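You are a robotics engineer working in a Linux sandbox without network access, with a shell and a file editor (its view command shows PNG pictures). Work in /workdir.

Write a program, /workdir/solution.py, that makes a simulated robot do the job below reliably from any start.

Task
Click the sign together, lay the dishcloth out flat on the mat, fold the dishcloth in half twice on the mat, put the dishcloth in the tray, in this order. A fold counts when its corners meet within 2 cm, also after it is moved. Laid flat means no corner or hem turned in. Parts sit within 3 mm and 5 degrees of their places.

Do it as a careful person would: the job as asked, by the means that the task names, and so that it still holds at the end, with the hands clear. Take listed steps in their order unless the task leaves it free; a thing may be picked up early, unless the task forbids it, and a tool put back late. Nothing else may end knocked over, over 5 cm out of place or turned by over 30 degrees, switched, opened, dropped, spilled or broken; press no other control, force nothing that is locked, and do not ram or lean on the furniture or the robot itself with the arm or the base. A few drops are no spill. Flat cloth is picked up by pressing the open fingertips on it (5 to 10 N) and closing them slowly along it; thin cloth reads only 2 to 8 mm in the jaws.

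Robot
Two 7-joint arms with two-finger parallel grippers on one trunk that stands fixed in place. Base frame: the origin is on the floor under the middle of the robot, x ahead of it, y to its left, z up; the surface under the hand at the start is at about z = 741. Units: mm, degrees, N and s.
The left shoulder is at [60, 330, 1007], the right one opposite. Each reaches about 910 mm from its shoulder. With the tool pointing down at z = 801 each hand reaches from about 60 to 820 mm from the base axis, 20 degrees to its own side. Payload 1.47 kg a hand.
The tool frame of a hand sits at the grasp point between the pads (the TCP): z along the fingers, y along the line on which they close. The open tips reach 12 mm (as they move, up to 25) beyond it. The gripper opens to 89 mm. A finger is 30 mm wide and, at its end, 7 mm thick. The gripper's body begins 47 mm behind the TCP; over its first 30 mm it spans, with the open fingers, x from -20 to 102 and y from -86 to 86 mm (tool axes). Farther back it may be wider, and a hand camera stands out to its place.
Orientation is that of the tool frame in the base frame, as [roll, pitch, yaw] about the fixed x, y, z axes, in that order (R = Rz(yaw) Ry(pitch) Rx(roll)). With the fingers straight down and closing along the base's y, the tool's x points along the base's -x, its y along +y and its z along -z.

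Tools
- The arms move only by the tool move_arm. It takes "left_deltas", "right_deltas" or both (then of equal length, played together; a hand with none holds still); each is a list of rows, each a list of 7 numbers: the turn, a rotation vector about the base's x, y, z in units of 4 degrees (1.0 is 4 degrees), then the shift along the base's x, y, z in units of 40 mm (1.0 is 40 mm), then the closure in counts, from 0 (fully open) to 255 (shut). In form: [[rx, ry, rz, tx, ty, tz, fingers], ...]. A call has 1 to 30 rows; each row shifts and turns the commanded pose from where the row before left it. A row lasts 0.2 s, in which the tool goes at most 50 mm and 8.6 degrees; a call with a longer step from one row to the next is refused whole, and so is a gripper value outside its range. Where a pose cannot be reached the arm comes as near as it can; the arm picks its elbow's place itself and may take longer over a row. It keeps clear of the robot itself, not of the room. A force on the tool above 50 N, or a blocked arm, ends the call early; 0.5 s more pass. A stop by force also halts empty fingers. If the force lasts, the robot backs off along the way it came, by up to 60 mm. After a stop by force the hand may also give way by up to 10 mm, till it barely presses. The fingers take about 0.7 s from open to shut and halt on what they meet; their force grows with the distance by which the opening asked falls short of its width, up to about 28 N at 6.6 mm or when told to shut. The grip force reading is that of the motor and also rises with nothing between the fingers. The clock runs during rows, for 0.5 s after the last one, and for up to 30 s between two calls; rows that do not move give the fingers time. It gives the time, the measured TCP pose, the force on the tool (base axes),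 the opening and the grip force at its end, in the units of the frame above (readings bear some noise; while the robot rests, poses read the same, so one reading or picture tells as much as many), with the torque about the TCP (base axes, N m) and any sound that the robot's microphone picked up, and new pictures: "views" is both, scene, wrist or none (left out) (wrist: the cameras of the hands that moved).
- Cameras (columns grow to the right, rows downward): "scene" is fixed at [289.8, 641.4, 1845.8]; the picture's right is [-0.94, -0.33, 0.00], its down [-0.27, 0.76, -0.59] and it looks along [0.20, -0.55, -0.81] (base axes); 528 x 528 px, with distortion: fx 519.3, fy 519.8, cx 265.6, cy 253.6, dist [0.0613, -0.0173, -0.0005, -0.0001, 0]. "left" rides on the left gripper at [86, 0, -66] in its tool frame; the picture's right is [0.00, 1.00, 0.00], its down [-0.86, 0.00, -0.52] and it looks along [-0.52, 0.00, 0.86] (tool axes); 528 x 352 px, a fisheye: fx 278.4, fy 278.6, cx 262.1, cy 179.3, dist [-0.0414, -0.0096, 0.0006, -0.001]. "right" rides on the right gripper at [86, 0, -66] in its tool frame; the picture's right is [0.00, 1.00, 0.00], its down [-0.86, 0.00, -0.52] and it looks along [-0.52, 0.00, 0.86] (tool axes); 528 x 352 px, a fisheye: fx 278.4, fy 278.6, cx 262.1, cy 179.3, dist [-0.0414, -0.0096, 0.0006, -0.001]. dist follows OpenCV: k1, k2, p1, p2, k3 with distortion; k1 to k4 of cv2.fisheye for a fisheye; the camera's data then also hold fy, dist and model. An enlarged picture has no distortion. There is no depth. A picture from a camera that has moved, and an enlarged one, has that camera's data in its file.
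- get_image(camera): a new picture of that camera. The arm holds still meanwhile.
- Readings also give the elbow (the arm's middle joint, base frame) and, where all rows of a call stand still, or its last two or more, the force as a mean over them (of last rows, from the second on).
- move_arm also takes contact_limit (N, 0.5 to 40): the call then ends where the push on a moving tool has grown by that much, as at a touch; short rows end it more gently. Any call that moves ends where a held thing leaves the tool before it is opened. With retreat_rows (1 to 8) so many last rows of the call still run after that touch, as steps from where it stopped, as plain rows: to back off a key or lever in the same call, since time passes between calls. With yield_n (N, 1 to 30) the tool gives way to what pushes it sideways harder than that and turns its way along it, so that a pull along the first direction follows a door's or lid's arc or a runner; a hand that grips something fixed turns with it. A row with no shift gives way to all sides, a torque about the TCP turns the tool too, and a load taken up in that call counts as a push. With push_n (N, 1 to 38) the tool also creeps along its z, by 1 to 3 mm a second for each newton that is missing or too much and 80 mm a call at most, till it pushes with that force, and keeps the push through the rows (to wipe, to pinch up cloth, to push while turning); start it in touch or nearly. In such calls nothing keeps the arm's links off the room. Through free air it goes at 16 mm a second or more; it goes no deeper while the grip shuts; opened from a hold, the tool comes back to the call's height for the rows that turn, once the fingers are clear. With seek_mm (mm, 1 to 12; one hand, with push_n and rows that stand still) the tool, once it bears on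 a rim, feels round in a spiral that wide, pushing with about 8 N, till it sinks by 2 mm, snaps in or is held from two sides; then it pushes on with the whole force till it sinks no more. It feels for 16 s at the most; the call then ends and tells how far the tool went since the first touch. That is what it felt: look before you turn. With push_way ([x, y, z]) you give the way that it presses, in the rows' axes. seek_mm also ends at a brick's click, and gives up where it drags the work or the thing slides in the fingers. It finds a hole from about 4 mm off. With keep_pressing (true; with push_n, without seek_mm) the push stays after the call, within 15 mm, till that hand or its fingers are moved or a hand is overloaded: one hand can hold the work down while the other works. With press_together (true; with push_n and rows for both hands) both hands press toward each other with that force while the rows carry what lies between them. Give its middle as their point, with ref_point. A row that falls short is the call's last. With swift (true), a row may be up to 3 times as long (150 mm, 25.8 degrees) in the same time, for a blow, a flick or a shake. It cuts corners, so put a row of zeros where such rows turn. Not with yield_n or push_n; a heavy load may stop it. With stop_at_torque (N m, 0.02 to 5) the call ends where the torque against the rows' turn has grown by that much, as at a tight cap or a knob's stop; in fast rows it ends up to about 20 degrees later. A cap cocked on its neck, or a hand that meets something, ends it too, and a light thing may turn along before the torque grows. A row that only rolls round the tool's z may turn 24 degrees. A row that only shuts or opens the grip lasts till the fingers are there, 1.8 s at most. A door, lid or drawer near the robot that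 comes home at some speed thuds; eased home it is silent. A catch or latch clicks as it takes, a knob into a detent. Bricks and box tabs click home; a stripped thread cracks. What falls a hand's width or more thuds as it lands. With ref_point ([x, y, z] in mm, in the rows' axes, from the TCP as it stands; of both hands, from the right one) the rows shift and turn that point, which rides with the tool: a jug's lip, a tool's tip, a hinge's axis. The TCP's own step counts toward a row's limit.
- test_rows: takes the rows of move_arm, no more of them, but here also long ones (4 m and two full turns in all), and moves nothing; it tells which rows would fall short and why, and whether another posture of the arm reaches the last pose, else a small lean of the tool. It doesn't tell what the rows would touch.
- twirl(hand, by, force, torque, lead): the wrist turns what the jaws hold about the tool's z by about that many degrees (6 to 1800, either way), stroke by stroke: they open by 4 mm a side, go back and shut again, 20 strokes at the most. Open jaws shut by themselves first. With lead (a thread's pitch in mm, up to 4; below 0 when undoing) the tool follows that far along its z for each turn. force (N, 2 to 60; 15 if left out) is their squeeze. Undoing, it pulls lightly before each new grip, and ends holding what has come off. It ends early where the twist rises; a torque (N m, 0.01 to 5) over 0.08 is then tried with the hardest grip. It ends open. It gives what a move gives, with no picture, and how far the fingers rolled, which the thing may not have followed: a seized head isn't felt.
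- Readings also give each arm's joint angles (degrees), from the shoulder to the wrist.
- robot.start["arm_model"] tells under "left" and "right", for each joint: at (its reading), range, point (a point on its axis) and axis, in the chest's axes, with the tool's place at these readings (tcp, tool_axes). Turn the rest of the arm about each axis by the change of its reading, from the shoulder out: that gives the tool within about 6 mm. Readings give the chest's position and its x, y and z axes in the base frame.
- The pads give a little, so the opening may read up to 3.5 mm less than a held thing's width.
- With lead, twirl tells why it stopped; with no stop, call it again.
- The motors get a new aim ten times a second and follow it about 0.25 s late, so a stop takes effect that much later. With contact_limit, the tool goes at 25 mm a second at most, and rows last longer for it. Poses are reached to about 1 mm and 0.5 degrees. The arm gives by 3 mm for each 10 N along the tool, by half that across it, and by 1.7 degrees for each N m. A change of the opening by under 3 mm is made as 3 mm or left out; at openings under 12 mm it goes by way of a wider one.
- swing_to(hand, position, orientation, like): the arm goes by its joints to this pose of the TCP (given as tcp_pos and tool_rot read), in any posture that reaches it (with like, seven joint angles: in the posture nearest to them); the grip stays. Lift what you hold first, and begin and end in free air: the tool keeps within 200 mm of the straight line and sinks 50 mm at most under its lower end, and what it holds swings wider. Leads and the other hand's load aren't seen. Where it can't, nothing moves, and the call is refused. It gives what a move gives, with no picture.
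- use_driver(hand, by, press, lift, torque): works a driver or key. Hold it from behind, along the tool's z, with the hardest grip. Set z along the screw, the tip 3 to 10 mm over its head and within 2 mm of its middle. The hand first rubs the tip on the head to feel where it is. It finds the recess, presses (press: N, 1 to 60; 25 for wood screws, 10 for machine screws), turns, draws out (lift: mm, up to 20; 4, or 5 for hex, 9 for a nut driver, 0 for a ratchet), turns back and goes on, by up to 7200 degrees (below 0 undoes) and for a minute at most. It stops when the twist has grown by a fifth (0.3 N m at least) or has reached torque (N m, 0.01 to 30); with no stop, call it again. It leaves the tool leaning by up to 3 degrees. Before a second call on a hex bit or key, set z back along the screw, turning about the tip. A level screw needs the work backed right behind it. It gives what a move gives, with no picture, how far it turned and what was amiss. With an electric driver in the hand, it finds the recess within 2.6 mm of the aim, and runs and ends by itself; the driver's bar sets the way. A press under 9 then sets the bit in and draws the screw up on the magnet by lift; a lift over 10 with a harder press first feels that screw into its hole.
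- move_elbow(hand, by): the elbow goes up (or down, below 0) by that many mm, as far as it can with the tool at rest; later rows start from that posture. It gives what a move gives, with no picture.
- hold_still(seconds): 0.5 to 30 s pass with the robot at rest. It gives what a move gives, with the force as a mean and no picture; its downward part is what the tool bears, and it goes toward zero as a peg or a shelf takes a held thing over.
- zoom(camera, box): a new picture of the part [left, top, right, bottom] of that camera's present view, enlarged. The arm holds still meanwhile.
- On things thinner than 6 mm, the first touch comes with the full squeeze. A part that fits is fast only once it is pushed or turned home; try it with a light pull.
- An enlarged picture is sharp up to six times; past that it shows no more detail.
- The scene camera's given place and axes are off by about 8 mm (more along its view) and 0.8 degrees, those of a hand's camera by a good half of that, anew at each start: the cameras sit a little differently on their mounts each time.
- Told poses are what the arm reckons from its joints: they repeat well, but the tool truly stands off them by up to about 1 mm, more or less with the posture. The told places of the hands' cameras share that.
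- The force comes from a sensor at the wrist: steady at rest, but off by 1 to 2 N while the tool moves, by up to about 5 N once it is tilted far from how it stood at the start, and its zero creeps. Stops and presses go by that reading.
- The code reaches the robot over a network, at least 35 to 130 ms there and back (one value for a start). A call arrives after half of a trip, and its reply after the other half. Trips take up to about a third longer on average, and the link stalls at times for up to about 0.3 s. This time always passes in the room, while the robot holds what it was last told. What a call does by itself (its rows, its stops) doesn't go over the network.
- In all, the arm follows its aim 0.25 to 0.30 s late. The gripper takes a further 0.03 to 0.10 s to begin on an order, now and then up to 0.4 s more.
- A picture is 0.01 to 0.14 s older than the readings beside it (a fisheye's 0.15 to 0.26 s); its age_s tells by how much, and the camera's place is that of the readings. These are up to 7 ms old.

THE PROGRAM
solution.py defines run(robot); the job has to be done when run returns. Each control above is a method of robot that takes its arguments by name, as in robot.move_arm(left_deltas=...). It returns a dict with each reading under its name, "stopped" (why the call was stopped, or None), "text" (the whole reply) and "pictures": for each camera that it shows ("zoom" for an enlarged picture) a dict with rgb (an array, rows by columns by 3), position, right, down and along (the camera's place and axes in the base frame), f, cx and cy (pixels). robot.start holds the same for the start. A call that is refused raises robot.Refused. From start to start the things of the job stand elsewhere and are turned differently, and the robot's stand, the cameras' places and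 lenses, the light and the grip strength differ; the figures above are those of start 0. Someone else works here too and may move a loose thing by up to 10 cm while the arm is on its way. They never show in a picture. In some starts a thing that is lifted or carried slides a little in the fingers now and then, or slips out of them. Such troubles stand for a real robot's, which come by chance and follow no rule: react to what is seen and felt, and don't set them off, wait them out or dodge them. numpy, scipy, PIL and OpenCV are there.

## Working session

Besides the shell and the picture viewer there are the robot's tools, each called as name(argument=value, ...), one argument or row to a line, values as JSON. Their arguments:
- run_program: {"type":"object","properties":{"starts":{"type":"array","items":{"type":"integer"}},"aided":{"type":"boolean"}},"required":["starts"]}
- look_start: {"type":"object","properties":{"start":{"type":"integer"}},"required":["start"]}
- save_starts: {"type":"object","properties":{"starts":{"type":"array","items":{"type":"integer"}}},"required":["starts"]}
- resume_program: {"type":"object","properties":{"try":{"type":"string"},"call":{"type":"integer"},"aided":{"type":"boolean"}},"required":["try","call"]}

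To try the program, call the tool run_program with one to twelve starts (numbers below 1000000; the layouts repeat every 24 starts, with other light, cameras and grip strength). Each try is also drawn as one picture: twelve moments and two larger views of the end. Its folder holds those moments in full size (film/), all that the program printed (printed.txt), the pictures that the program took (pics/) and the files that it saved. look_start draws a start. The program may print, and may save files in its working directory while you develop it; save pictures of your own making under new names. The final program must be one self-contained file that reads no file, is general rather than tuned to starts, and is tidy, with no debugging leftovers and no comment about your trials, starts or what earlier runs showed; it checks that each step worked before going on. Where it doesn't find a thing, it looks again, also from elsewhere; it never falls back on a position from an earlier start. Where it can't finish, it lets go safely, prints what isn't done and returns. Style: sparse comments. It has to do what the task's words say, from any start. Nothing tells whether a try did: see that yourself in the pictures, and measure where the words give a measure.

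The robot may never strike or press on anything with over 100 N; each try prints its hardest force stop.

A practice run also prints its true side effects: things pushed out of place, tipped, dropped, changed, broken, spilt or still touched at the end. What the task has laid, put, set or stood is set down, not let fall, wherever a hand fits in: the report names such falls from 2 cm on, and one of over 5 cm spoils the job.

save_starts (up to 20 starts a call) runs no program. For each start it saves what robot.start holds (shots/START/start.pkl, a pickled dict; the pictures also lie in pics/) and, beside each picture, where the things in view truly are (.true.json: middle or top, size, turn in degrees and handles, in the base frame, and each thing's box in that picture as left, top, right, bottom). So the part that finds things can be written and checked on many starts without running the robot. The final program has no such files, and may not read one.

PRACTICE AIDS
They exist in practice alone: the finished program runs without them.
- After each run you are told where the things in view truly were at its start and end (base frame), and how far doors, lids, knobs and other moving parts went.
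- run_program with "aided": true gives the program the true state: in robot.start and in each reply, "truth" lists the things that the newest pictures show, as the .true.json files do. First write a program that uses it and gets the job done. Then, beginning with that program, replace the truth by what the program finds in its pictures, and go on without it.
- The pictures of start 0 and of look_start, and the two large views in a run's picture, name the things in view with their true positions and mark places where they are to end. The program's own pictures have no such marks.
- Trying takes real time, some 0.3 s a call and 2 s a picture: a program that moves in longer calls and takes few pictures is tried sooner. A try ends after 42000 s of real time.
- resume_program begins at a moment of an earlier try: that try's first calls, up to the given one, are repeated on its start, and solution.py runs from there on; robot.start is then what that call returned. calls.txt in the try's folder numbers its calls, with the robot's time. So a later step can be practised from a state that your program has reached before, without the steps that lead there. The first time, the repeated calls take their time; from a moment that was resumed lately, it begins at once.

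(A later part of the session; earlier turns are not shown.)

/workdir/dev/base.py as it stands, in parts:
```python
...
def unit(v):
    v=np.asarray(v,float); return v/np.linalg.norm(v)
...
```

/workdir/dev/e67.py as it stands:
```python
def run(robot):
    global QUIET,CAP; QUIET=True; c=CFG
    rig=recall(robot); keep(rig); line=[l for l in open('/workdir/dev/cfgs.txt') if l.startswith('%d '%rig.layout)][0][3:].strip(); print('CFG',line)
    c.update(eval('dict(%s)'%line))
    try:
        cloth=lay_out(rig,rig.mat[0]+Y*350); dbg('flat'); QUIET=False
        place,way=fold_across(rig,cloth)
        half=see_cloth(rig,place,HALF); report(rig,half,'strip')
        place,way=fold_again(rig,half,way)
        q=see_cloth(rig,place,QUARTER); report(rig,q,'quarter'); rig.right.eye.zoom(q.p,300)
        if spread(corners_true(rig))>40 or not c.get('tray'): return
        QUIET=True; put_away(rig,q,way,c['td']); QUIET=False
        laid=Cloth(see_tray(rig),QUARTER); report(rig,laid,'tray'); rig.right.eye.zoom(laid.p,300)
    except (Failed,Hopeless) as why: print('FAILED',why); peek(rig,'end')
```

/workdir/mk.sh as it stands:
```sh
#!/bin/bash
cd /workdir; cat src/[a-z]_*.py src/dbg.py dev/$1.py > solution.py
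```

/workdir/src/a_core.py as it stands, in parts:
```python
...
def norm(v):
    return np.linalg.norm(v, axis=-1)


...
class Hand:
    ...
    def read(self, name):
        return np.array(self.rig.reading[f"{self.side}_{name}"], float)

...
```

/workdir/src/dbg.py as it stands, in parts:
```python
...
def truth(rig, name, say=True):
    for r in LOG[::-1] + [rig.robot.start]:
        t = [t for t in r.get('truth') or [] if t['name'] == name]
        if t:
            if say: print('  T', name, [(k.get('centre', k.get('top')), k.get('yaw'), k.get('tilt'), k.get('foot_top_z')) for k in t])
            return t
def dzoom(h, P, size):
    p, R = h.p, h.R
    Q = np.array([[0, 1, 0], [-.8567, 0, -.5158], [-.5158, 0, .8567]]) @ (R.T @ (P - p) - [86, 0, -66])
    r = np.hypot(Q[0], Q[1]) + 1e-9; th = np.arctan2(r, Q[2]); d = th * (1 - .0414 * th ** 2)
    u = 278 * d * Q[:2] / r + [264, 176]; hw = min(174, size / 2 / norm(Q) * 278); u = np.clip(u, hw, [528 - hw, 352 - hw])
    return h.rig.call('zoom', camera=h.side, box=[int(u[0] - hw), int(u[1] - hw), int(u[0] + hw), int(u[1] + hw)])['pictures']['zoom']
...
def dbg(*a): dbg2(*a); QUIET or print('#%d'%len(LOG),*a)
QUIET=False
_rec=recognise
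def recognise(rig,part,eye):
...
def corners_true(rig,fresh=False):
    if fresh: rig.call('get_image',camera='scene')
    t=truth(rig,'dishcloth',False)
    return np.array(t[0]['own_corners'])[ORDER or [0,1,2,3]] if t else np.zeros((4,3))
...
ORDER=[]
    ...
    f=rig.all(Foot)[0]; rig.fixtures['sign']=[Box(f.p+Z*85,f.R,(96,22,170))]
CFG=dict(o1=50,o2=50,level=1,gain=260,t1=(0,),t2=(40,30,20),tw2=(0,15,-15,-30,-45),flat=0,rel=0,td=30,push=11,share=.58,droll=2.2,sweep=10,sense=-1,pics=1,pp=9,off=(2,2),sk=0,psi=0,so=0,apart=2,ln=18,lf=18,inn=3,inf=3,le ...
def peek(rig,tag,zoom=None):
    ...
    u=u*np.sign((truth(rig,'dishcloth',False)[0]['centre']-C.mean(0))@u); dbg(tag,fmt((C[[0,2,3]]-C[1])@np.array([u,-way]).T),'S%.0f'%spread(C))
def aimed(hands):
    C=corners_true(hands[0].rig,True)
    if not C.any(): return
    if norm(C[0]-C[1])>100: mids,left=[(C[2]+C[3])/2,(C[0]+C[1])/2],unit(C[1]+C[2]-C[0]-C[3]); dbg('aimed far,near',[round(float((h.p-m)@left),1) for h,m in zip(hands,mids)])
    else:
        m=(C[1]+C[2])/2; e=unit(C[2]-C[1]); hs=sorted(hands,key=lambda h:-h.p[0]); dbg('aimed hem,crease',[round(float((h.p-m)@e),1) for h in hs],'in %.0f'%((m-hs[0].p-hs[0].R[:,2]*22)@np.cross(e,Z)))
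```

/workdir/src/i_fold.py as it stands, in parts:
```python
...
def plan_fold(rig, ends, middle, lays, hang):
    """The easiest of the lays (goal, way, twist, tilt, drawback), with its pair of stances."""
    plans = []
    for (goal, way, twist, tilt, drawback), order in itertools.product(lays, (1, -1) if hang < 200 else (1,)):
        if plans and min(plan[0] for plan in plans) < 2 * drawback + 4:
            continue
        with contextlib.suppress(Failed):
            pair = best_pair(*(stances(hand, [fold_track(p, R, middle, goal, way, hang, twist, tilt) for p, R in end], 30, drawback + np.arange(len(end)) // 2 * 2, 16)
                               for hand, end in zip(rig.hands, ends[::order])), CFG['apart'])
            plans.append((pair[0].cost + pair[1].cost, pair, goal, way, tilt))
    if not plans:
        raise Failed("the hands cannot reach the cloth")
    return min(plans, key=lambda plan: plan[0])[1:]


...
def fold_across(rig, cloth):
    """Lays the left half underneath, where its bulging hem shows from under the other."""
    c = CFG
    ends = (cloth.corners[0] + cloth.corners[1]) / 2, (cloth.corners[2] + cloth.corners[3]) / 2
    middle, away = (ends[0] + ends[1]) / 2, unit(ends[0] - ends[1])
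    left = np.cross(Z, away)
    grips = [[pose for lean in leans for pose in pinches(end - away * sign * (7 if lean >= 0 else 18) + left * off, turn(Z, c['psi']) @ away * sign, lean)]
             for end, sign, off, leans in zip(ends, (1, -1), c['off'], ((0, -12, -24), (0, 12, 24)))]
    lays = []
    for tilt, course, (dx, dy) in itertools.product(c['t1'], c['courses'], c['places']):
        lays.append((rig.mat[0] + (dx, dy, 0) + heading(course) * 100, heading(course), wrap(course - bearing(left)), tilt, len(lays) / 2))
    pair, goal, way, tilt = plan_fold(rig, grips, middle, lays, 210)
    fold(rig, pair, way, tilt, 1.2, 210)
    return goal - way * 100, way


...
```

run_program(
  starts=[72,73,74,75,76,77,78,79,80,82,83],
  aided=true,
)

```text
start 72: the program ran to its end; ended at 222 s after 107 calls; force stops 0; side effects: none; picture: runs/123_start72/film.png
truly, at the start (base frame, mm): card frame middle [678.0, -317.0, 769.0], turned -164.0 degrees; offer card middle [693.0, 149.0, 778.0], turned -87.0 degrees; header clip middle [689.0, 272.0, 755.0], turned 82.0 degrees; sign post middle [685.0, -209.0, 749.0], turned 176.0 degrees; sign post middle [670.0, -111.0, 749.0], turned 98.0 degrees; dishcloth middle [458.0, 253.0, 739.0], its own corners [[316.0, 462.0, 741.0], [273.0, 199.0, 674.0], [592.0, 52.0, 742.0], [691.0, 315.0, 741.0]], 100% lying open; mat top [490.0, -100.0, 741.0], turned -90.0 degrees; show tray top [545.0, -543.0, 744.0], turned -80.0 degrees
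truly, at the end (base frame, mm): card frame middle [678.0, -317.0, 769.0], turned -164.0 degrees; offer card middle [693.0, 149.0, 778.0], turned -87.0 degrees; header clip middle [689.0, 272.0, 755.0], turned 82.0 degrees; sign post middle [685.0, -209.0, 749.0], turned 176.0 degrees; sign post middle [670.0, -111.0, 749.0], turned 98.0 degrees; dishcloth middle [421.0, -101.0, 753.0], its own corners [[555.0, -56.0, 744.0], [534.0, -50.0, 744.0], [369.0, -29.0, 742.0], [423.0, -137.0, 742.0]], 29% lying open; mat top [490.0, -100.0, 741.0], turned -90.0 degrees; show tray top [545.0, -543.0, 744.0], turned -80.0 degrees
CFG o1=64,o2=60
#50 level [[-9,10],[-8,10],[3,-7],[0,-7],[1,-2]]
#51 aimed far,near [-0.3, 2.7]
#54 up [0,22] [8,3] [3.1, 2.4]
#71 strip m0.87 a0.91 yaw 93 top-bottom [-3,-17] [0,-8]
#84 level [[-11,4],[-11,3],[4,5],[-3,-7],[5,0]]
#85 aimed hem,crease [-3.1, 2.6] in 5
#88 up [[-104,-34],[58,0],[-81,-38]] S193 [2.4, 2.7]
#91 down t40 [[-133,81],[53,109],[-112,85]] S188
#106 quarter m0.90 a1.02 yaw -6 [[-123,94],[65,102],[-101,98]] SPREAD 188

start 73: the program ran to its end; ended at 200 s after 101 calls; force stops 0; side effects: none; picture: runs/123_start73/film.png
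truly, at the start (base frame, mm): card frame middle [697.0, -111.0, 769.0], turned 155.0 degrees; offer card middle [720.0, 269.0, 778.0], turned -76.0 degrees; header clip middle [720.0, 394.0, 755.0], turned -136.0 degrees; sign post middle [685.0, 221.0, 750.0], turned -93.0 degrees; sign post middle [765.0, 160.0, 749.0], turned -97.0 degrees; dishcloth middle [477.0, 346.0, 741.0], its own corners [[274.0, 496.0, 736.0], [271.0, 214.0, 738.0], [672.0, 204.0, 741.0], [676.0, 479.0, 741.0]], 100% lying open; mat top [490.0, 0.0, 741.0], turned -90.0 degrees; show tray top [533.0, -393.0, 744.0], turned -91.0 degrees; card block middle [718.0, 269.0, 750.0], turned -76.0 degrees; tray middle [533.0, -393.0, 771.0], turned -91.0 degrees; sign foot middle [715.0, 100.0, 752.0], turned -90.0 degrees
truly, at the end (base frame, mm): card frame middle [697.0, -111.0, 769.0], turned 155.0 degrees; offer card middle [720.0, 269.0, 778.0], turned -75.0 degrees; header clip middle [720.0, 394.0, 755.0], turned -136.0 degrees; sign post middle [600.0, 315.0, 749.0], turned -68.0 degrees; sign post middle [765.0, 160.0, 749.0], turned -97.0 degrees; dishcloth middle [439.0, -9.0, 745.0], its own corners [[557.0, -19.0, 743.0], [555.0, -6.0, 748.0], [553.0, -2.0, 746.0], [555.0, -4.0, 743.0]], 28% lying open; mat top [490.0, 0.0, 741.0], turned -90.0 degrees; show tray top [533.0, -393.0, 744.0], turned -91.0 degrees
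CFG o1=50,o2=50
#44 level [[-10,11],[-10,10],[0,-1]]
#45 aimed far,near [1.3, 3.5]
#48 up [-7,7] [-4,0] [2.5, 2.5]
#65 strip m0.93 a0.96 yaw 90 top-bottom [-3,-10] [1,-5]
#79 level [[-26,29],[-5,19],[-2,4],[-1,4],[0,3]]
#80 aimed hem,crease [0.5, 3.6] in 4
#83 up [[-7,-4],[6,-1],[5,-4]] S18 [4.0, 4.0]
#86 down t40 [[-10,-12],[3,1],[-2,-3]] S18
#100 quarter m0.91 a0.97 yaw -34 [[-10,-11],[3,1],[-1,-2]] SPREAD 18

start 74: the program ran to its end; ended at 210 s after 104 calls; force stops 0; side effects: none; picture: runs/123_start74/film.png
truly, at the start (base frame, mm): card frame middle [746.0, -218.0, 768.0], turned 42.0 degrees; offer card middle [724.0, 163.0, 778.0], turned -62.0 degrees; header clip middle [749.0, 254.0, 755.0], turned -138.0 degrees; sign post middle [667.0, -189.0, 749.0], turned -68.0 degrees; dishcloth middle [449.0, 237.0, 739.0], its own corners [[273.0, 397.0, 711.0], [276.0, 119.0, 690.0], [634.0, 90.0, 742.0], [655.0, 361.0, 741.0]], 95% lying open; mat top [490.0, -100.0, 741.0], turned -90.0 degrees; show tray top [610.0, -449.0, 744.0], turned -94.0 degrees; card block middle [723.0, 162.0, 750.0], turned -62.0 degrees; sign foot middle [715.0, 0.0, 752.0], turned -90.0 degrees
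truly, at the end (base frame, mm): card frame middle [746.0, -218.0, 768.0], turned 42.0 degrees; offer card middle [724.0, 163.0, 778.0], turned -62.0 degrees; header clip middle [749.0, 254.0, 755.0], turned -138.0 degrees; sign post middle [615.0, 199.0, 749.0], turned 124.0 degrees; sign post middle [667.0, -189.0, 749.0], turned -68.0 degrees; dishcloth middle [490.0, -115.0, 746.0], its own corners [[590.0, -49.0, 743.0], [604.0, -89.0, 742.0], [583.0, -56.0, 746.0], [587.0, -56.0, 744.0]], 28% lying open; mat top [490.0, -100.0, 741.0], turned -90.0 degrees; show tray top [610.0, -450.0, 744.0], turned -94.0 degrees
CFG o1=64,o2=50
#47 level [[23,9],[1,1]]
#48 aimed far,near [3.2, 3.0]
#51 up [-19,1] [-18,17] [2.3, 3.2]
#68 strip m0.90 a0.94 yaw 84 top-bottom [-16,-12] [-15,-22]
#81 level [[-22,13],[-3,5],[-2,6],[-4,-1],[0,-1]]
#82 aimed hem,crease [-5.5, 0.4] in 3
#85 up [[1,14],[5,-2],[-16,-33]] S56 [3.9, 4.4]
#88 down t40 [[-1,8],[5,0],[-20,-31]] S44
#103 quarter m0.96 a1.04 yaw -6 [[-2,7],[4,0],[-20,-31]] SPREAD 42

start 75: the program ran to its end; ended at 214 s after 105 calls; force stops 0; side effects: none; picture: runs/123_start75/film.png
truly, at the start (base frame, mm): card frame middle [620.0, -316.0, 769.0], turned -156.0 degrees; offer card middle [679.0, 106.0, 778.0], turned -88.0 degrees; header clip middle [637.0, 122.0, 755.0], turned -90.0 degrees; sign post middle [657.0, -143.0, 749.0], turned 165.0 degrees; sign post middle [663.0, -226.0, 749.0], turned -94.0 degrees; dishcloth middle [408.0, 213.0, 740.0], its own corners [[218.0, 345.0, 702.0], [217.0, 64.0, 725.0], [614.0, 87.0, 741.0], [593.0, 368.0, 741.0]], 100% lying open; mat top [440.0, -150.0, 741.0], turned -90.0 degrees; show tray top [544.0, -545.0, 744.0], turned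 -101.0 degrees; card block middle [677.0, 106.0, 750.0], turned -88.0 degrees; sign foot middle [665.0, -50.0, 752.0], turned -90.0 degrees; leaflet middle [838.0, -18.0, 873.0], turned -98.0 degrees
truly, at the end (base frame, mm): card frame middle [620.0, -316.0, 769.0], turned -156.0 degrees; offer card middle [679.0, 106.0, 778.0], turned -88.0 degrees; header clip middle [637.0, 122.0, 755.0], turned -90.0 degrees; sign post middle [657.0, -143.0, 749.0], turned 165.0 degrees; sign post middle [663.0, -226.0, 749.0], turned -94.0 degrees; dishcloth middle [388.0, -106.0, 751.0], its own corners [[480.0, -80.0, 742.0], [485.0, -50.0, 746.0], [484.0, -34.0, 743.0], [473.0, -38.0, 742.0]], 28% lying open; mat top [440.0, -150.0, 741.0], turned -90.0 degrees; show tray top [544.0, -545.0, 744.0], turned -101.0 degrees
CFG o1=64,o2=60,off=(-2,-2)
#49 level [[11,14],[5,-3],[-7,-5],[-3,3]]
#50 aimed far,near [-2.0, -0.4]
#53 up [-14,-7] [-12,2] [3.6, 2.6]
#70 strip m0.87 a0.93 yaw 90 top-bottom [-10,2] [-8,-3]
#82 level [[-19,9],[-5,7],[6,-2],[2,-3]]
#83 aimed hem,crease [-5.1, -0.5] in 5
#86 up [[-3,-8],[-2,1],[0,-15]] S33 [2.0, 3.3]
#89 down t40 [[-9,-42],[-10,4],[-12,-12]] S46
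#104 quarter m0.86 a0.96 yaw -2 [[-9,-42],[-11,4],[-13,-11]] SPREAD 46

start 76: the program ran to its end; ended at 247 s after 125 calls; force stops 0; side effects: none; picture: runs/123_start76/film.png
truly, at the start (base frame, mm): card frame middle [619.0, -209.0, 769.0], turned 18.0 degrees; offer card middle [644.0, 78.0, 778.0], turned -92.0 degrees; header clip middle [706.0, 148.0, 755.0], turned 96.0 degrees; sign post middle [659.0, -328.0, 749.0], turned 115.0 degrees; sign post middle [742.0, -320.0, 749.0], turned -153.0 degrees; dishcloth middle [402.0, 270.0, 739.0], its own corners [[249.0, 472.0, 741.0], [223.0, 204.0, 671.0], [547.0, 77.0, 742.0], [631.0, 345.0, 741.0]], 100% lying open; mat top [440.0, -150.0, 741.0], turned -90.0 degrees; show tray top [490.0, -585.0, 744.0], turned -92.0 degrees
truly, at the end (base frame, mm): card frame middle [619.0, -209.0, 769.0], turned 18.0 degrees; offer card middle [644.0, 78.0, 778.0], turned -92.0 degrees; header clip middle [706.0, 148.0, 755.0], turned 96.0 degrees; sign post middle [659.0, -328.0, 749.0], turned 115.0 degrees; sign post middle [742.0, -320.0, 749.0], turned -153.0 degrees; dishcloth middle [432.0, -162.0, 747.0], its own corners [[554.0, -144.0, 743.0], [544.0, -132.0, 744.0], [522.0, -103.0, 743.0], [546.0, -149.0, 744.0]], 29% lying open; mat top [440.0, -150.0, 741.0], turned -90.0 degrees; show tray top [490.0, -585.0, 744.0], turned -92.0 degrees
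CFG o1=50,o2=50
#71 level [[22,11],[-3,8],[-4,-9],[-2,1]]
#72 aimed far,near [-3.0, 2.2]
#75 up [-19,3] [-17,10] [2.0, 2.3]
#92 strip m0.94 a1.00 yaw 87 top-bottom [-20,-8] [-16,-25]
#102 level [[-24,27],[1,0]]
#103 aimed hem,crease [-13.6, 4.2] in 3
#106 up [[-3,13],[42,33],[12,12]] S54 [3.3, 3.6]
#109 down t40 [[-6,6],[37,35],[6,15]] S51
#124 quarter m0.99 a1.13 yaw -21 [[-6,8],[39,34],[8,15]] SPREAD 52

start 77: the program ran to its end; ended at 207 s after 105 calls; force stops 0; side effects: none; picture: runs/123_start77/film.png
truly, at the start (base frame, mm): card frame middle [683.0, -55.0, 768.0], turned -178.0 degrees; offer card middle [697.0, 162.0, 778.0], turned -103.0 degrees; header clip middle [634.0, 251.0, 755.0], turned 95.0 degrees; sign post middle [738.0, -223.0, 749.0], turned 125.0 degrees; sign post middle [677.0, -166.0, 749.0], turned -86.0 degrees; dishcloth middle [400.0, 307.0, 739.0], its own corners [[221.0, 406.0, 675.0], [227.0, 132.0, 738.0], [622.0, 213.0, 741.0], [561.0, 488.0, 741.0]], 100% lying open; mat top [440.0, -50.0, 741.0], turned -90.0 degrees; show tray top [524.0, -487.0, 744.0], turned -81.0 degrees; sign foot middle [665.0, 50.0, 752.0], turned -90.0 degrees; card block middle [696.0, 162.0, 750.0], turned -103.0 degrees; tray middle [524.0, -487.0, 771.0], turned -81.0 degrees
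truly, at the end (base frame, mm): card frame middle [683.0, -55.0, 768.0], turned -178.0 degrees; offer card middle [697.0, 162.0, 778.0], turned -103.0 degrees; header clip middle [634.0, 251.0, 755.0], turned 95.0 degrees; sign post middle [738.0, -223.0, 749.0], turned 125.0 degrees; sign post middle [677.0, -166.0, 749.0], turned -86.0 degrees; dishcloth middle [398.0, -59.0, 746.0], its own corners [[514.0, -16.0, 744.0], [464.0, 32.0, 742.0], [473.0, 27.0, 743.0], [502.0, -2.0, 744.0]], 29% lying open; mat top [440.0, -50.0, 741.0], turned -90.0 degrees; show tray top [524.0, -487.0, 744.0], turned -81.0 degrees
CFG o1=64,o2=60,off=(0,-4)
#47 level [[-15,8],[-1,-1]]
#48 aimed far,near [-2.4, -4.6]
#51 up [-31,-29] [-29,2] [3.7, 3.1]
#68 strip m0.88 a0.93 yaw 94 top-bottom [1,-6] [2,5]
#81 level [[10,35],[1,16],[1,5],[6,-12],[7,-8]]
#82 aimed hem,crease [0.6, 5.5] in 6
#85 up [[-5,-2],[33,32],[42,32]] S64 [3.1, 2.0]
#88 down t40 [[-13,-13],[27,31],[37,36]] S70
#104 quarter m0.91 a1.01 yaw 2 [[-11,-15],[28,30],[36,36]] SPREAD 69

start 78: the program ran to its end; ended at 210 s after 103 calls; force stops 0; side effects: none; picture: runs/123_start78/film.png
truly, at the start (base frame, mm): card frame middle [730.0, -184.0, 768.0], turned 11.0 degrees; offer card middle [705.0, 273.0, 778.0], turned -88.0 degrees; header clip middle [632.0, 271.0, 755.0], turned 58.0 degrees; sign post middle [732.0, 163.0, 749.0], turned -108.0 degrees; sign post middle [698.0, 32.0, 749.0], turned -12.0 degrees; dishcloth middle [421.0, 375.0, 740.0], its own corners [[241.0, 553.0, 741.0], [213.0, 275.0, 709.0], [593.0, 205.0, 742.0], [638.0, 483.0, 741.0]], 100% lying open; mat top [440.0, 50.0, 741.0], turned -90.0 degrees; show tray top [475.0, -394.0, 744.0], turned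 -90.0 degrees; tray middle [475.0, -394.0, 771.0], turned -90.0 degrees; sign foot middle [665.0, 150.0, 752.0], turned -90.0 degrees; card block middle [703.0, 273.0, 750.0], turned -88.0 degrees
truly, at the end (base frame, mm): card frame middle [730.0, -184.0, 768.0], turned 11.0 degrees; offer card middle [705.0, 273.0, 778.0], turned -88.0 degrees; header clip middle [632.0, 271.0, 755.0], turned 58.0 degrees; sign post middle [732.0, 163.0, 749.0], turned -108.0 degrees; sign post middle [698.0, 32.0, 749.0], turned -12.0 degrees; dishcloth middle [396.0, 99.0, 746.0], its own corners [[492.0, 172.0, 743.0], [504.0, 143.0, 744.0], [470.0, 185.0, 743.0], [500.0, 148.0, 743.0]], 29% lying open; mat top [440.0, 50.0, 741.0], turned -90.0 degrees; show tray top [475.0, -394.0, 744.0], turned -90.0 degrees
CFG o1=64,o2=42,off=(0,0)
#48 level [[-11,8],[0,6],[-2,11],[-3,-10],[-1,7]]
#49 aimed far,near [0.2, 1.4]
#52 up [-25,-10] [-22,17] [3.2, 2.8]
#69 strip m0.92 a0.99 yaw 89 top-bottom [-27,6] [-26,-21]
#80 level [[-6,2],[-2,-1]]
#81 aimed hem,crease [-14.4, 1.7] in 5
#84 up [[11,31],[30,35],[2,-7]] S51 [4.1, 3.2]
#87 down t40 [[9,24],[32,36],[-4,-7]] S56
#102 quarter m0.94 a1.05 yaw 2 [[7,24],[29,38],[-4,-5]] SPREAD 54

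start 79: the program ran to its end; ended at 227 s after 106 calls; force stops 0; side effects: none; picture: runs/123_start79/film.png
truly, at the start (base frame, mm): card frame middle [712.0, -244.0, 768.0], turned 175.0 degrees; offer card middle [581.0, 219.0, 778.0], turned -60.0 degrees; header clip middle [592.0, 334.0, 755.0], turned -137.0 degrees; sign post middle [651.0, -147.0, 749.0], turned -98.0 degrees; sign post middle [597.0, -94.0, 749.0], turned 95.0 degrees; dishcloth middle [361.0, 337.0, 739.0], its own corners [[212.0, 542.0, 741.0], [173.0, 276.0, 679.0], [502.0, 141.0, 742.0], [592.0, 407.0, 741.0]], 100% lying open; mat top [390.0, -50.0, 741.0], turned -90.0 degrees; show tray top [499.0, -434.0, 744.0], turned -95.0 degrees; card block middle [579.0, 218.0, 750.0], turned -60.0 degrees; sign foot middle [615.0, 50.0, 752.0], turned -90.0 degrees; leaflet middle [812.0, 90.0, 873.0], turned -90.0 degrees
truly, at the end (base frame, mm): card frame middle [712.0, -244.0, 768.0], turned 175.0 degrees; offer card middle [581.0, 219.0, 778.0], turned -60.0 degrees; header clip middle [586.0, 335.0, 755.0], turned -144.0 degrees; sign post middle [651.0, -147.0, 749.0], turned -98.0 degrees; sign post middle [597.0, -94.0, 749.0], turned 95.0 degrees; dishcloth middle [342.0, -65.0, 748.0], its own corners [[438.0, -6.0, 742.0], [426.0, 4.0, 746.0], [425.0, 21.0, 744.0], [448.0, -13.0, 743.0]], 28% lying open; mat top [390.0, -50.0, 741.0], turned -90.0 degrees; show tray top [499.0, -434.0, 744.0], turned -95.0 degrees
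CFG o1=72,o2=50,off=(-2,-6)
#48 level [[11,15],[2,-7],[3,3]]
#49 aimed far,near [-2.8, -4.9]
#52 up [-20,-15] [-13,-5] [3.6, 3.3]
#69 strip m0.89 a0.94 yaw 93 top-bottom [-16,12] [-14,2]
#80 level [[6,12],[0,7],[2,-3]]
#81 aimed hem,crease [-7.9, 2.2] in 4
#84 up [[13,13],[29,32],[28,15]] S46 [2.4, 4.8]
#87 down t40 [[10,6],[25,33],[24,15]] S41
#105 quarter m0.90 a1.01 yaw 2 [[10,7],[22,35],[22,18]] SPREAD 41

start 80: the program ran to its end; ended at 253 s after 129 calls; force stops 0; side effects: none; picture: runs/123_start80/film.png
truly, at the start (base frame, mm): card frame middle [684.0, -127.0, 768.0], turned -114.0 degrees; offer card middle [679.0, 257.0, 778.0], turned -88.0 degrees; header clip middle [702.0, 403.0, 755.0], turned 6.0 degrees; sign post middle [610.0, 261.0, 749.0], turned -27.0 degrees; sign post middle [803.0, -183.0, 749.0], turned 130.0 degrees; dishcloth middle [409.0, 314.0, 740.0], its own corners [[273.0, 526.0, 741.0], [222.0, 265.0, 677.0], [545.0, 121.0, 742.0], [633.0, 347.0, 741.0]], 97% lying open; mat top [440.0, 0.0, 741.0], turned -90.0 degrees; show tray top [522.0, -421.0, 744.0], turned -87.0 degrees; card block middle [677.0, 256.0, 750.0], turned -88.0 degrees; sign foot middle [665.0, 100.0, 752.0], turned -90.0 degrees; tray middle [522.0, -421.0, 771.0], turned -87.0 degrees
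truly, at the end (base frame, mm): card frame middle [684.0, -127.0, 768.0], turned -114.0 degrees; offer card middle [679.0, 257.0, 778.0], turned -88.0 degrees; header clip middle [702.0, 403.0, 755.0], turned 6.0 degrees; sign post middle [610.0, 261.0, 749.0], turned -27.0 degrees; sign post middle [803.0, -183.0, 749.0], turned 130.0 degrees; dishcloth middle [438.0, -73.0, 745.0], its own corners [[548.0, -23.0, 743.0], [538.0, -18.0, 748.0], [528.0, -9.0, 746.0], [536.0, -12.0, 743.0]], 28% lying open; mat top [440.0, 0.0, 741.0], turned -90.0 degrees; show tray top [522.0, -421.0, 744.0], turned -87.0 degrees
CFG o1=56,o2=56,off=(0,0)
#72 level [[-7,2],[-8,2],[6,3],[4,3]]
#73 aimed far,near [-0.4, 0.9]
#76 up [-7,7] [-1,0] [2.4, 2.4]
#93 strip m0.93 a0.96 yaw 90 top-bottom [1,-14] [6,-7]
#106 level [[26,11],[10,12],[-2,-11],[-2,4]]
#107 aimed hem,crease [5.2, 6.3] in 2
#110 up [[-12,-6],[8,0],[3,-5]] S29 [3.6, 4.0]
#113 down t40 [[-14,-10],[7,3],[-3,-6]] S25
#128 quarter m0.99 a1.06 yaw -4 [[-13,-10],[8,2],[-2,-6]] SPREAD 25

start 82: the program ran to its end; ended at 208 s after 104 calls; force stops 0; side effects: none; picture: runs/123_start82/film.png
truly, at the start (base frame, mm): card frame middle [700.0, -240.0, 768.0], turned -79.0 degrees; offer card middle [743.0, 162.0, 778.0], turned -100.0 degrees; header clip middle [721.0, 269.0, 755.0], turned -3.0 degrees; sign post middle [676.0, -98.0, 750.0], turned -20.0 degrees; sign post middle [767.0, -70.0, 749.0], turned 109.0 degrees; dishcloth middle [461.0, 312.0, 740.0], its own corners [[267.0, 431.0, 698.0], [274.0, 153.0, 736.0], [673.0, 198.0, 741.0], [637.0, 477.0, 741.0]], 100% lying open; mat top [490.0, -50.0, 741.0], turned -90.0 degrees; show tray top [592.0, -472.0, 744.0],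 turned -91.0 degrees; sign foot middle [715.0, 50.0, 752.0], turned -90.0 degrees
truly, at the end (base frame, mm): card frame middle [700.0, -240.0, 768.0], turned -79.0 degrees; offer card middle [743.0, 162.0, 778.0], turned -100.0 degrees; header clip middle [721.0, 269.0, 755.0], turned -3.0 degrees; sign post middle [676.0, -98.0, 750.0], turned -20.0 degrees; sign post middle [767.0, -70.0, 749.0], turned 109.0 degrees; dishcloth middle [449.0, -65.0, 750.0], its own corners [[541.0, -25.0, 742.0], [552.0, -24.0, 747.0], [526.0, 26.0, 742.0], [551.0, -11.0, 744.0]], 28% lying open; mat top [490.0, -50.0, 741.0], turned -90.0 degrees; show tray top [592.0, -472.0, 744.0], turned -91.0 degrees
CFG o1=64,o2=50,off=(-4,-4)
#48 level [[-7,12],[-8,-4],[-10,-2],[13,-1],[-6,8]]
#49 aimed far,near [-3.5, -3.4]
#52 up [-29,-17] [-27,10] [2.7, 2.7]
#69 strip m0.88 a0.95 yaw 94 top-bottom [-20,17] [-21,-9]
#81 level [[-4,16],[-9,9],[1,-7],[-3,-2]]
#82 aimed hem,crease [-7.7, -0.2] in 3
#85 up [[-4,15],[13,32],[-9,-19]] S56 [3.3, 3.3]
#88 down t40 [[11,-13],[25,39],[1,-14]] S58
#103 quarter m0.91 a1.03 yaw -1 [[10,-14],[26,37],[-1,-13]] SPREAD 57

start 83: the program ran to its end; ended at 192 s after 100 calls; force stops 0; side effects: none; picture: runs/123_start83/film.png
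truly, at the start (base frame, mm): card frame middle [715.0, -44.0, 768.0], turned 104.0 degrees; offer card middle [625.0, 317.0, 778.0], turned -119.0 degrees; header clip middle [758.0, 407.0, 755.0], turned -20.0 degrees; sign post middle [694.0, -169.0, 749.0], turned -71.0 degrees; sign post middle [615.0, 53.0, 750.0], turned -17.0 degrees; dishcloth middle [400.0, 460.0, 739.0], its own corners [[233.0, 651.0, 740.0], [225.0, 379.0, 673.0], [556.0, 276.0, 742.0], [623.0, 549.0, 741.0]], 99% lying open; mat top [440.0, 50.0, 741.0], turned -90.0 degrees; show tray top [565.0, -367.0, 744.0], turned -94.0 degrees; card block middle [623.0, 318.0, 750.0], turned -119.0 degrees; tray middle [565.0, -367.0, 771.0], turned -94.0 degrees; sign foot middle [665.0, 150.0, 752.0], turned -90.0 degrees
truly, at the end (base frame, mm): card frame middle [715.0, -44.0, 768.0], turned 104.0 degrees; offer card middle [625.0, 317.0, 778.0], turned -119.0 degrees; header clip middle [758.0, 407.0, 755.0], turned -20.0 degrees; sign post middle [694.0, -169.0, 749.0], turned -71.0 degrees; sign post middle [623.0, 77.0, 750.0], turned 75.0 degrees; dishcloth middle [397.0, -3.0, 754.0], its own corners [[546.0, 36.0, 743.0], [533.0, 40.0, 744.0], [355.0, 120.0, 742.0], [339.0, -37.0, 742.0]], 35% lying open; mat top [440.0, 50.0, 741.0], turned -90.0 degrees; show tray top [565.0, -367.0, 744.0], turned -94.0 degrees
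CFG o1=50,o2=50
#46 level [[-14,8],[-4,11],[-1,-1]]
#47 aimed far,near [3.0, 4.4]
#50 up [-14,5] [-17,10] [1.9, 2.5]
#67 strip m0.94 a0.98 yaw 89 top-bottom [-12,-14] [-11,-25]
#77 level [[7,2],[6,4],[0,0]]
#78 aimed hem,crease [-6.5, 3.0] in -1
#81 up [-129,-27] [-151,-24] [1.9, 2.5]
#84 down t40 [-204,81] [-181,-73]
#99 quarter m0.97 a1.26 yaw -5 [[-200,91],[-2,158],[-187,94]] SPREAD 219
```

```bash
cd /workdir
python3 - <<'P'
d=open('src/dbg.py').read()
a=d.index('def aimed')
d=d[:a]+'''def aimed(hands):
    C=corners_true(hands[0].rig,True)
    if not C.any(): return
    hs=sorted(hands,key=lambda h:-h.p[0])
    if norm(C[0]-C[1])>100: far=C[C[:,0].argsort()]; dbg('aimed far,near',[round(float((h.p-m.mean(0))[1]-(h.p-m.mean(0))[0]*(m[0]-m[1])[0]/-(m[0]-m[1])[1]),1) for h,m in zip(hs,(far[2:],far[:2]))])
    else:
        m=(C[1]+C[2])/2; e=unit(C[2]-C[1]); e=e*np.sign(e[1]); hs=sorted(hands,key=lambda h:norm(h.p-m)); n=np.cross(e,Z); n=n*np.sign(n@(hs[1].p-m))
        tips=[min((h.p+h.R@(s*15,0,22.8) for s in (1,-1)),key=lambda p:p[2]) for h in hs]
        dbg('aimed hem,crease',[round(float((h.p-m)@e),1) for h in hs],'in %.0f %.0f'%((tips[0]-m)@n,(tips[1]-m)@n),[round(float(p[2]-741),1) for p in tips],truth(hands[0].rig,'dishcloth',False)[0].get('size'))
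        if CFG['pics']>1:
            for h in hs: dzoom(h,h.p-Z*22,110)
'''
d=d.replace("courses=(180,),places=((-20,-40),(-20,0),(-40,-40),(-40,20),(-40,50))","courses=(0,),places=((-20,-40),(-20,0),(-40,-40),(-40,20),(0,-20))")
open('src/dbg.py','w').write(d)
s=open('src/i_fold.py').read()
s=s.replace("((0, -12, -24), (0, 12, 24))","((0,), (0, 8))").replace("(1, -1) if hang < 200 else (1,)","(1, -1) if hang < 200 else (-1,)").replace("(7 if lean >= 0 else 18)","c['i1']")
open('src/i_fold.py','w').write(s)
d=open('src/dbg.py').read(); open('src/dbg.py','w').write(d.replace("CFG=dict(","CFG=dict(i1=7,"))
e=open('dev/e67.py').read()
open('dev/e67.py','w').write(e.replace("QUIET=False\n        place,way=fold_across","QUIET=False; ORDER[:]=ORDER[::-1]\n        place,way=fold_across"))
P
(python3 tmp/t_fB.py "" "range(12)" > tmp/o1.txt &  python3 tmp/t_fB.py "" "range(12,24)" > tmp/o2.txt; wait); cat tmp/o1.txt tmp/o2.txt | tr -d "'" | cut -c1-170
```

```text
0 [490,-98]  | t0 [(0.1, [-119,2], 0), (0.4, [119,2], 0)] 0[-20,-40] | t40 [(3.2, [-110,-40], 18), (1.7, [70,-40], -18)] -90[-40,0] tray 13.1 [-0.04  0.2  -0.98]
1 [490,2]  | t0 [(0.1, [-119,2], 0), (0.5, [119,2], 0)] 0[-20,-40] | t40 [(5.1, [-110,-40], 18), (6.5, [70,-40], -18)] -120[-40,0] tray 15.1 [-0.04  0.2  -0.98]
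2 [492,-100]  | t0 [(0.1, [-119,2], 0), (0.4, [119,2], 0)] 0[-20,-40] | t40 [(4.1, [-110,-40], 18), (3.4, [70,-40], -18)] -90[-40,0] tray 13.0 [-0.08  0.19 -0.98]
3 [440,-146]  | t0 [(0.1, [-119,2], 0), (0.3, [119,2], 0)] 0[-20,-40] | t40 [(1.9, [-110,-40], 18), (2.6, [70,-40], -18)] -105[0,0] tray 13.1 [-0.05  0.2  -0.98]
4 [438,-148]  | t0 [(0.1, [-119,2], 0), (0.3, [119,2], 0)] 0[-20,-40] | t40 [(1.9, [-110,-40], 18), (2.6, [70,-40], -18)] -105[0,0] tray 15.6 [-0.02  0.21 -0.98]
5 [440,-48]  | t0 [(0.1, [-119,2], 0), (0.5, [119,2], 0)] 0[-20,-40] | t40 [(1.8, [-110,-40], 18), (1.8, [70,-40], -18)] -90[-40,0] tray 13.1 [-0.05  0.2  -0.98]
6 [440,54]  | t0 [(0.2, [-119,2], 0), (0.6, [119,2], 0)] 0[-20,-40] | t40 [(2.3, [70,-40], -18), (5.3, [-110,-40], 18)] -90[-40,60] tray 13.0 [-0.02  0.21 -0.98]
7 [390,-48]  | t0 [(0.1, [-119,2], 0), (0.6, [119,2], 0)] 0[-20,-40] | t40 [(1.8, [-110,-40], 18), (1.9, [70,-40], -18)] -90[-40,0] tray 13.3 [-0.07  0.2  -0.98]
8 [440,2]  | t0 [(0.1, [-119,2], 0), (0.6, [119,2], 0)] 0[-20,-40] | t40 [(1.4, [-110,-40], 18), (1.1, [70,-40], -18)] -90[0,-60] tray 12.8 [-0.04  0.2  -0.98]
9 [440,-148]  | t0 [(0.1, [-119,2], 0), (0.3, [119,2], 0)] 0[-20,-40] | t40 [(1.9, [-110,-40], 18), (2.5, [70,-40], -18)] -105[0,0] tray 14.8 [-0.06  0.2  -0.98]
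10 [490,-48]  | t0 [(0.1, [-119,2], 0), (0.4, [119,2], 0)] 0[-20,-40] | t40 [(1.8, [-110,-40], 18), (1.9, [70,-40], -18)] -90[-40,0] tray 14.7 [-0.06  0.2  -0.98]
11 [440,52]  | t0 [(0.2, [-119,2], 0), (0.6, [119,2], 0)] 0[-20,-40] | t40 [(1.7, [-110,-40], 18), (6.3, [70,-40], -18)] -90[0,-60] tray 11.5 [-0.06  0.2  -0.98]
2.5417611598968506
12 [440,-50]  | t0 [(0.1, [-119,2], 0), (0.5, [119,2], 0)] 0[-20,-40] | t40 [(1.8, [-110,-40], 18), (1.8, [70,-40], -18)] -90[-40,0] tray 14.6 [-0.05  0.2  -0.98]
13 [390,-50]  | t0 [(0.1, [-119,2], 0), (0.6, [119,2], 0)] 0[-20,-40] | t40 [(1.8, [-110,-40], 18), (1.9, [70,-40], -18)] -90[-40,0] tray 15.1 [-0.07  0.2  -0.98]
14 [540,-50]  | t0 [(0.1, [-119,2], 0), (0.4, [119,2], 0)] 0[-20,-40] | t40 [(4.0, [-110,-40], 18), (5.6, [70,-40], -18)] -105[-40,-60] tray 15.2 [-0.06  0.2  -0.98]
15 [440,0]  | t0 [(0.1, [-119,2], 0), (0.5, [119,2], 0)] 0[-20,-40] | t40 [(2.8, [-110,-40], 18), (1.3, [70,-40], -18)] -90[0,-60] tray 14.4 [-0.02  0.21 -0.98]
16 [490,-100]  | t0 [(0.1, [-119,2], 0), (0.4, [119,2], 0)] 0[-20,-40] | t40 [(3.8, [-110,-40], 18), (1.7, [70,-40], -18)] -90[-40,0] tray 12.5 [-0.07  0.2  -0.98]
17 [440,0]  | t0 [(0.1, [-119,2], 0), (0.5, [119,2], 0)] 0[-20,-40] | t40 [(2.0, [-110,-40], 18), (1.8, [70,-40], -18)] -90[-40,0] tray 14.2 [-0.04  0.2  -0.98]
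18 [490,50]  | t0 [(0.2, [-119,2], 0), (0.6, [119,2], 0)] 0[-20,-40] | t40 [(4.4, [-110,-40], 18), (7.6, [70,-40], -18)] -105[-40,-60] tray 15.1 [-0.06  0.2  -0.98]
19 [490,50]  | t0 [(0.2, [-119,2], 0), (0.6, [119,2], 0)] 0[-20,-40] | t30 [(8.0, [70,-40], -18), (10.2, [-110,-40], 18)] -90[-40,60] tray 14.1 [-0.04  0.2  -0.98]
20 [440,-50]  | t0 [(0.1, [-119,2], 0), (0.5, [119,2], 0)] 0[-20,-40] | t40 [(1.8, [-110,-40], 18), (1.8, [70,-40], -18)] -90[-40,0] tray 14.7 [-0.05  0.2  -0.98]
21 [440,-50]  | t0 [(0.1, [-119,2], 0), (0.5, [119,2], 0)] 0[-20,-40] | t40 [(1.8, [-110,-40], 18), (1.8, [70,-40], -18)] -90[-40,0] tray 11.8 [-0.06  0.2  -0.98]
22 [440,0]  | t0 [(0.1, [-119,2], 0), (0.5, [119,2], 0)] 0[-20,-40] | t40 [(3.1, [-110,-40], 18), (1.2, [70,-40], -18)] -90[0,-60] tray 11.5 [-0.05  0.2  -0.98]
23 [490,-50]  | t0 [(0.1, [-119,2], 0), (0.4, [119,2], 0)] 0[-20,-40] | t40 [(1.8, [-110,-40], 18), (1.8, [70,-40], -18)] -90[-40,0] tray 13.8 [-0.03  0.21 -0.98]
1.7931253910064697
```

```bash
cd /workdir; cat > dev/cfgs.txt <<'P'
72 inf=8,pics=2
73 inf=8,inn=6,o1=44,pics=2
74 inf=12,i1=-2
75 inf=8,inn=0,pics=2
76 inf=8,o1=44,i1=-2
77 inf=12,inn=6,o2=44
78 inf=8,o2=44,o1=44
79 inf=3,pics=2
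80 inf=16,ln=25
81 inf=8
82 inf=8,ln=10,lf=10,i1=-2
83 inf=8,i1=14
P
./mk.sh e67
```

```text
(no output)
```

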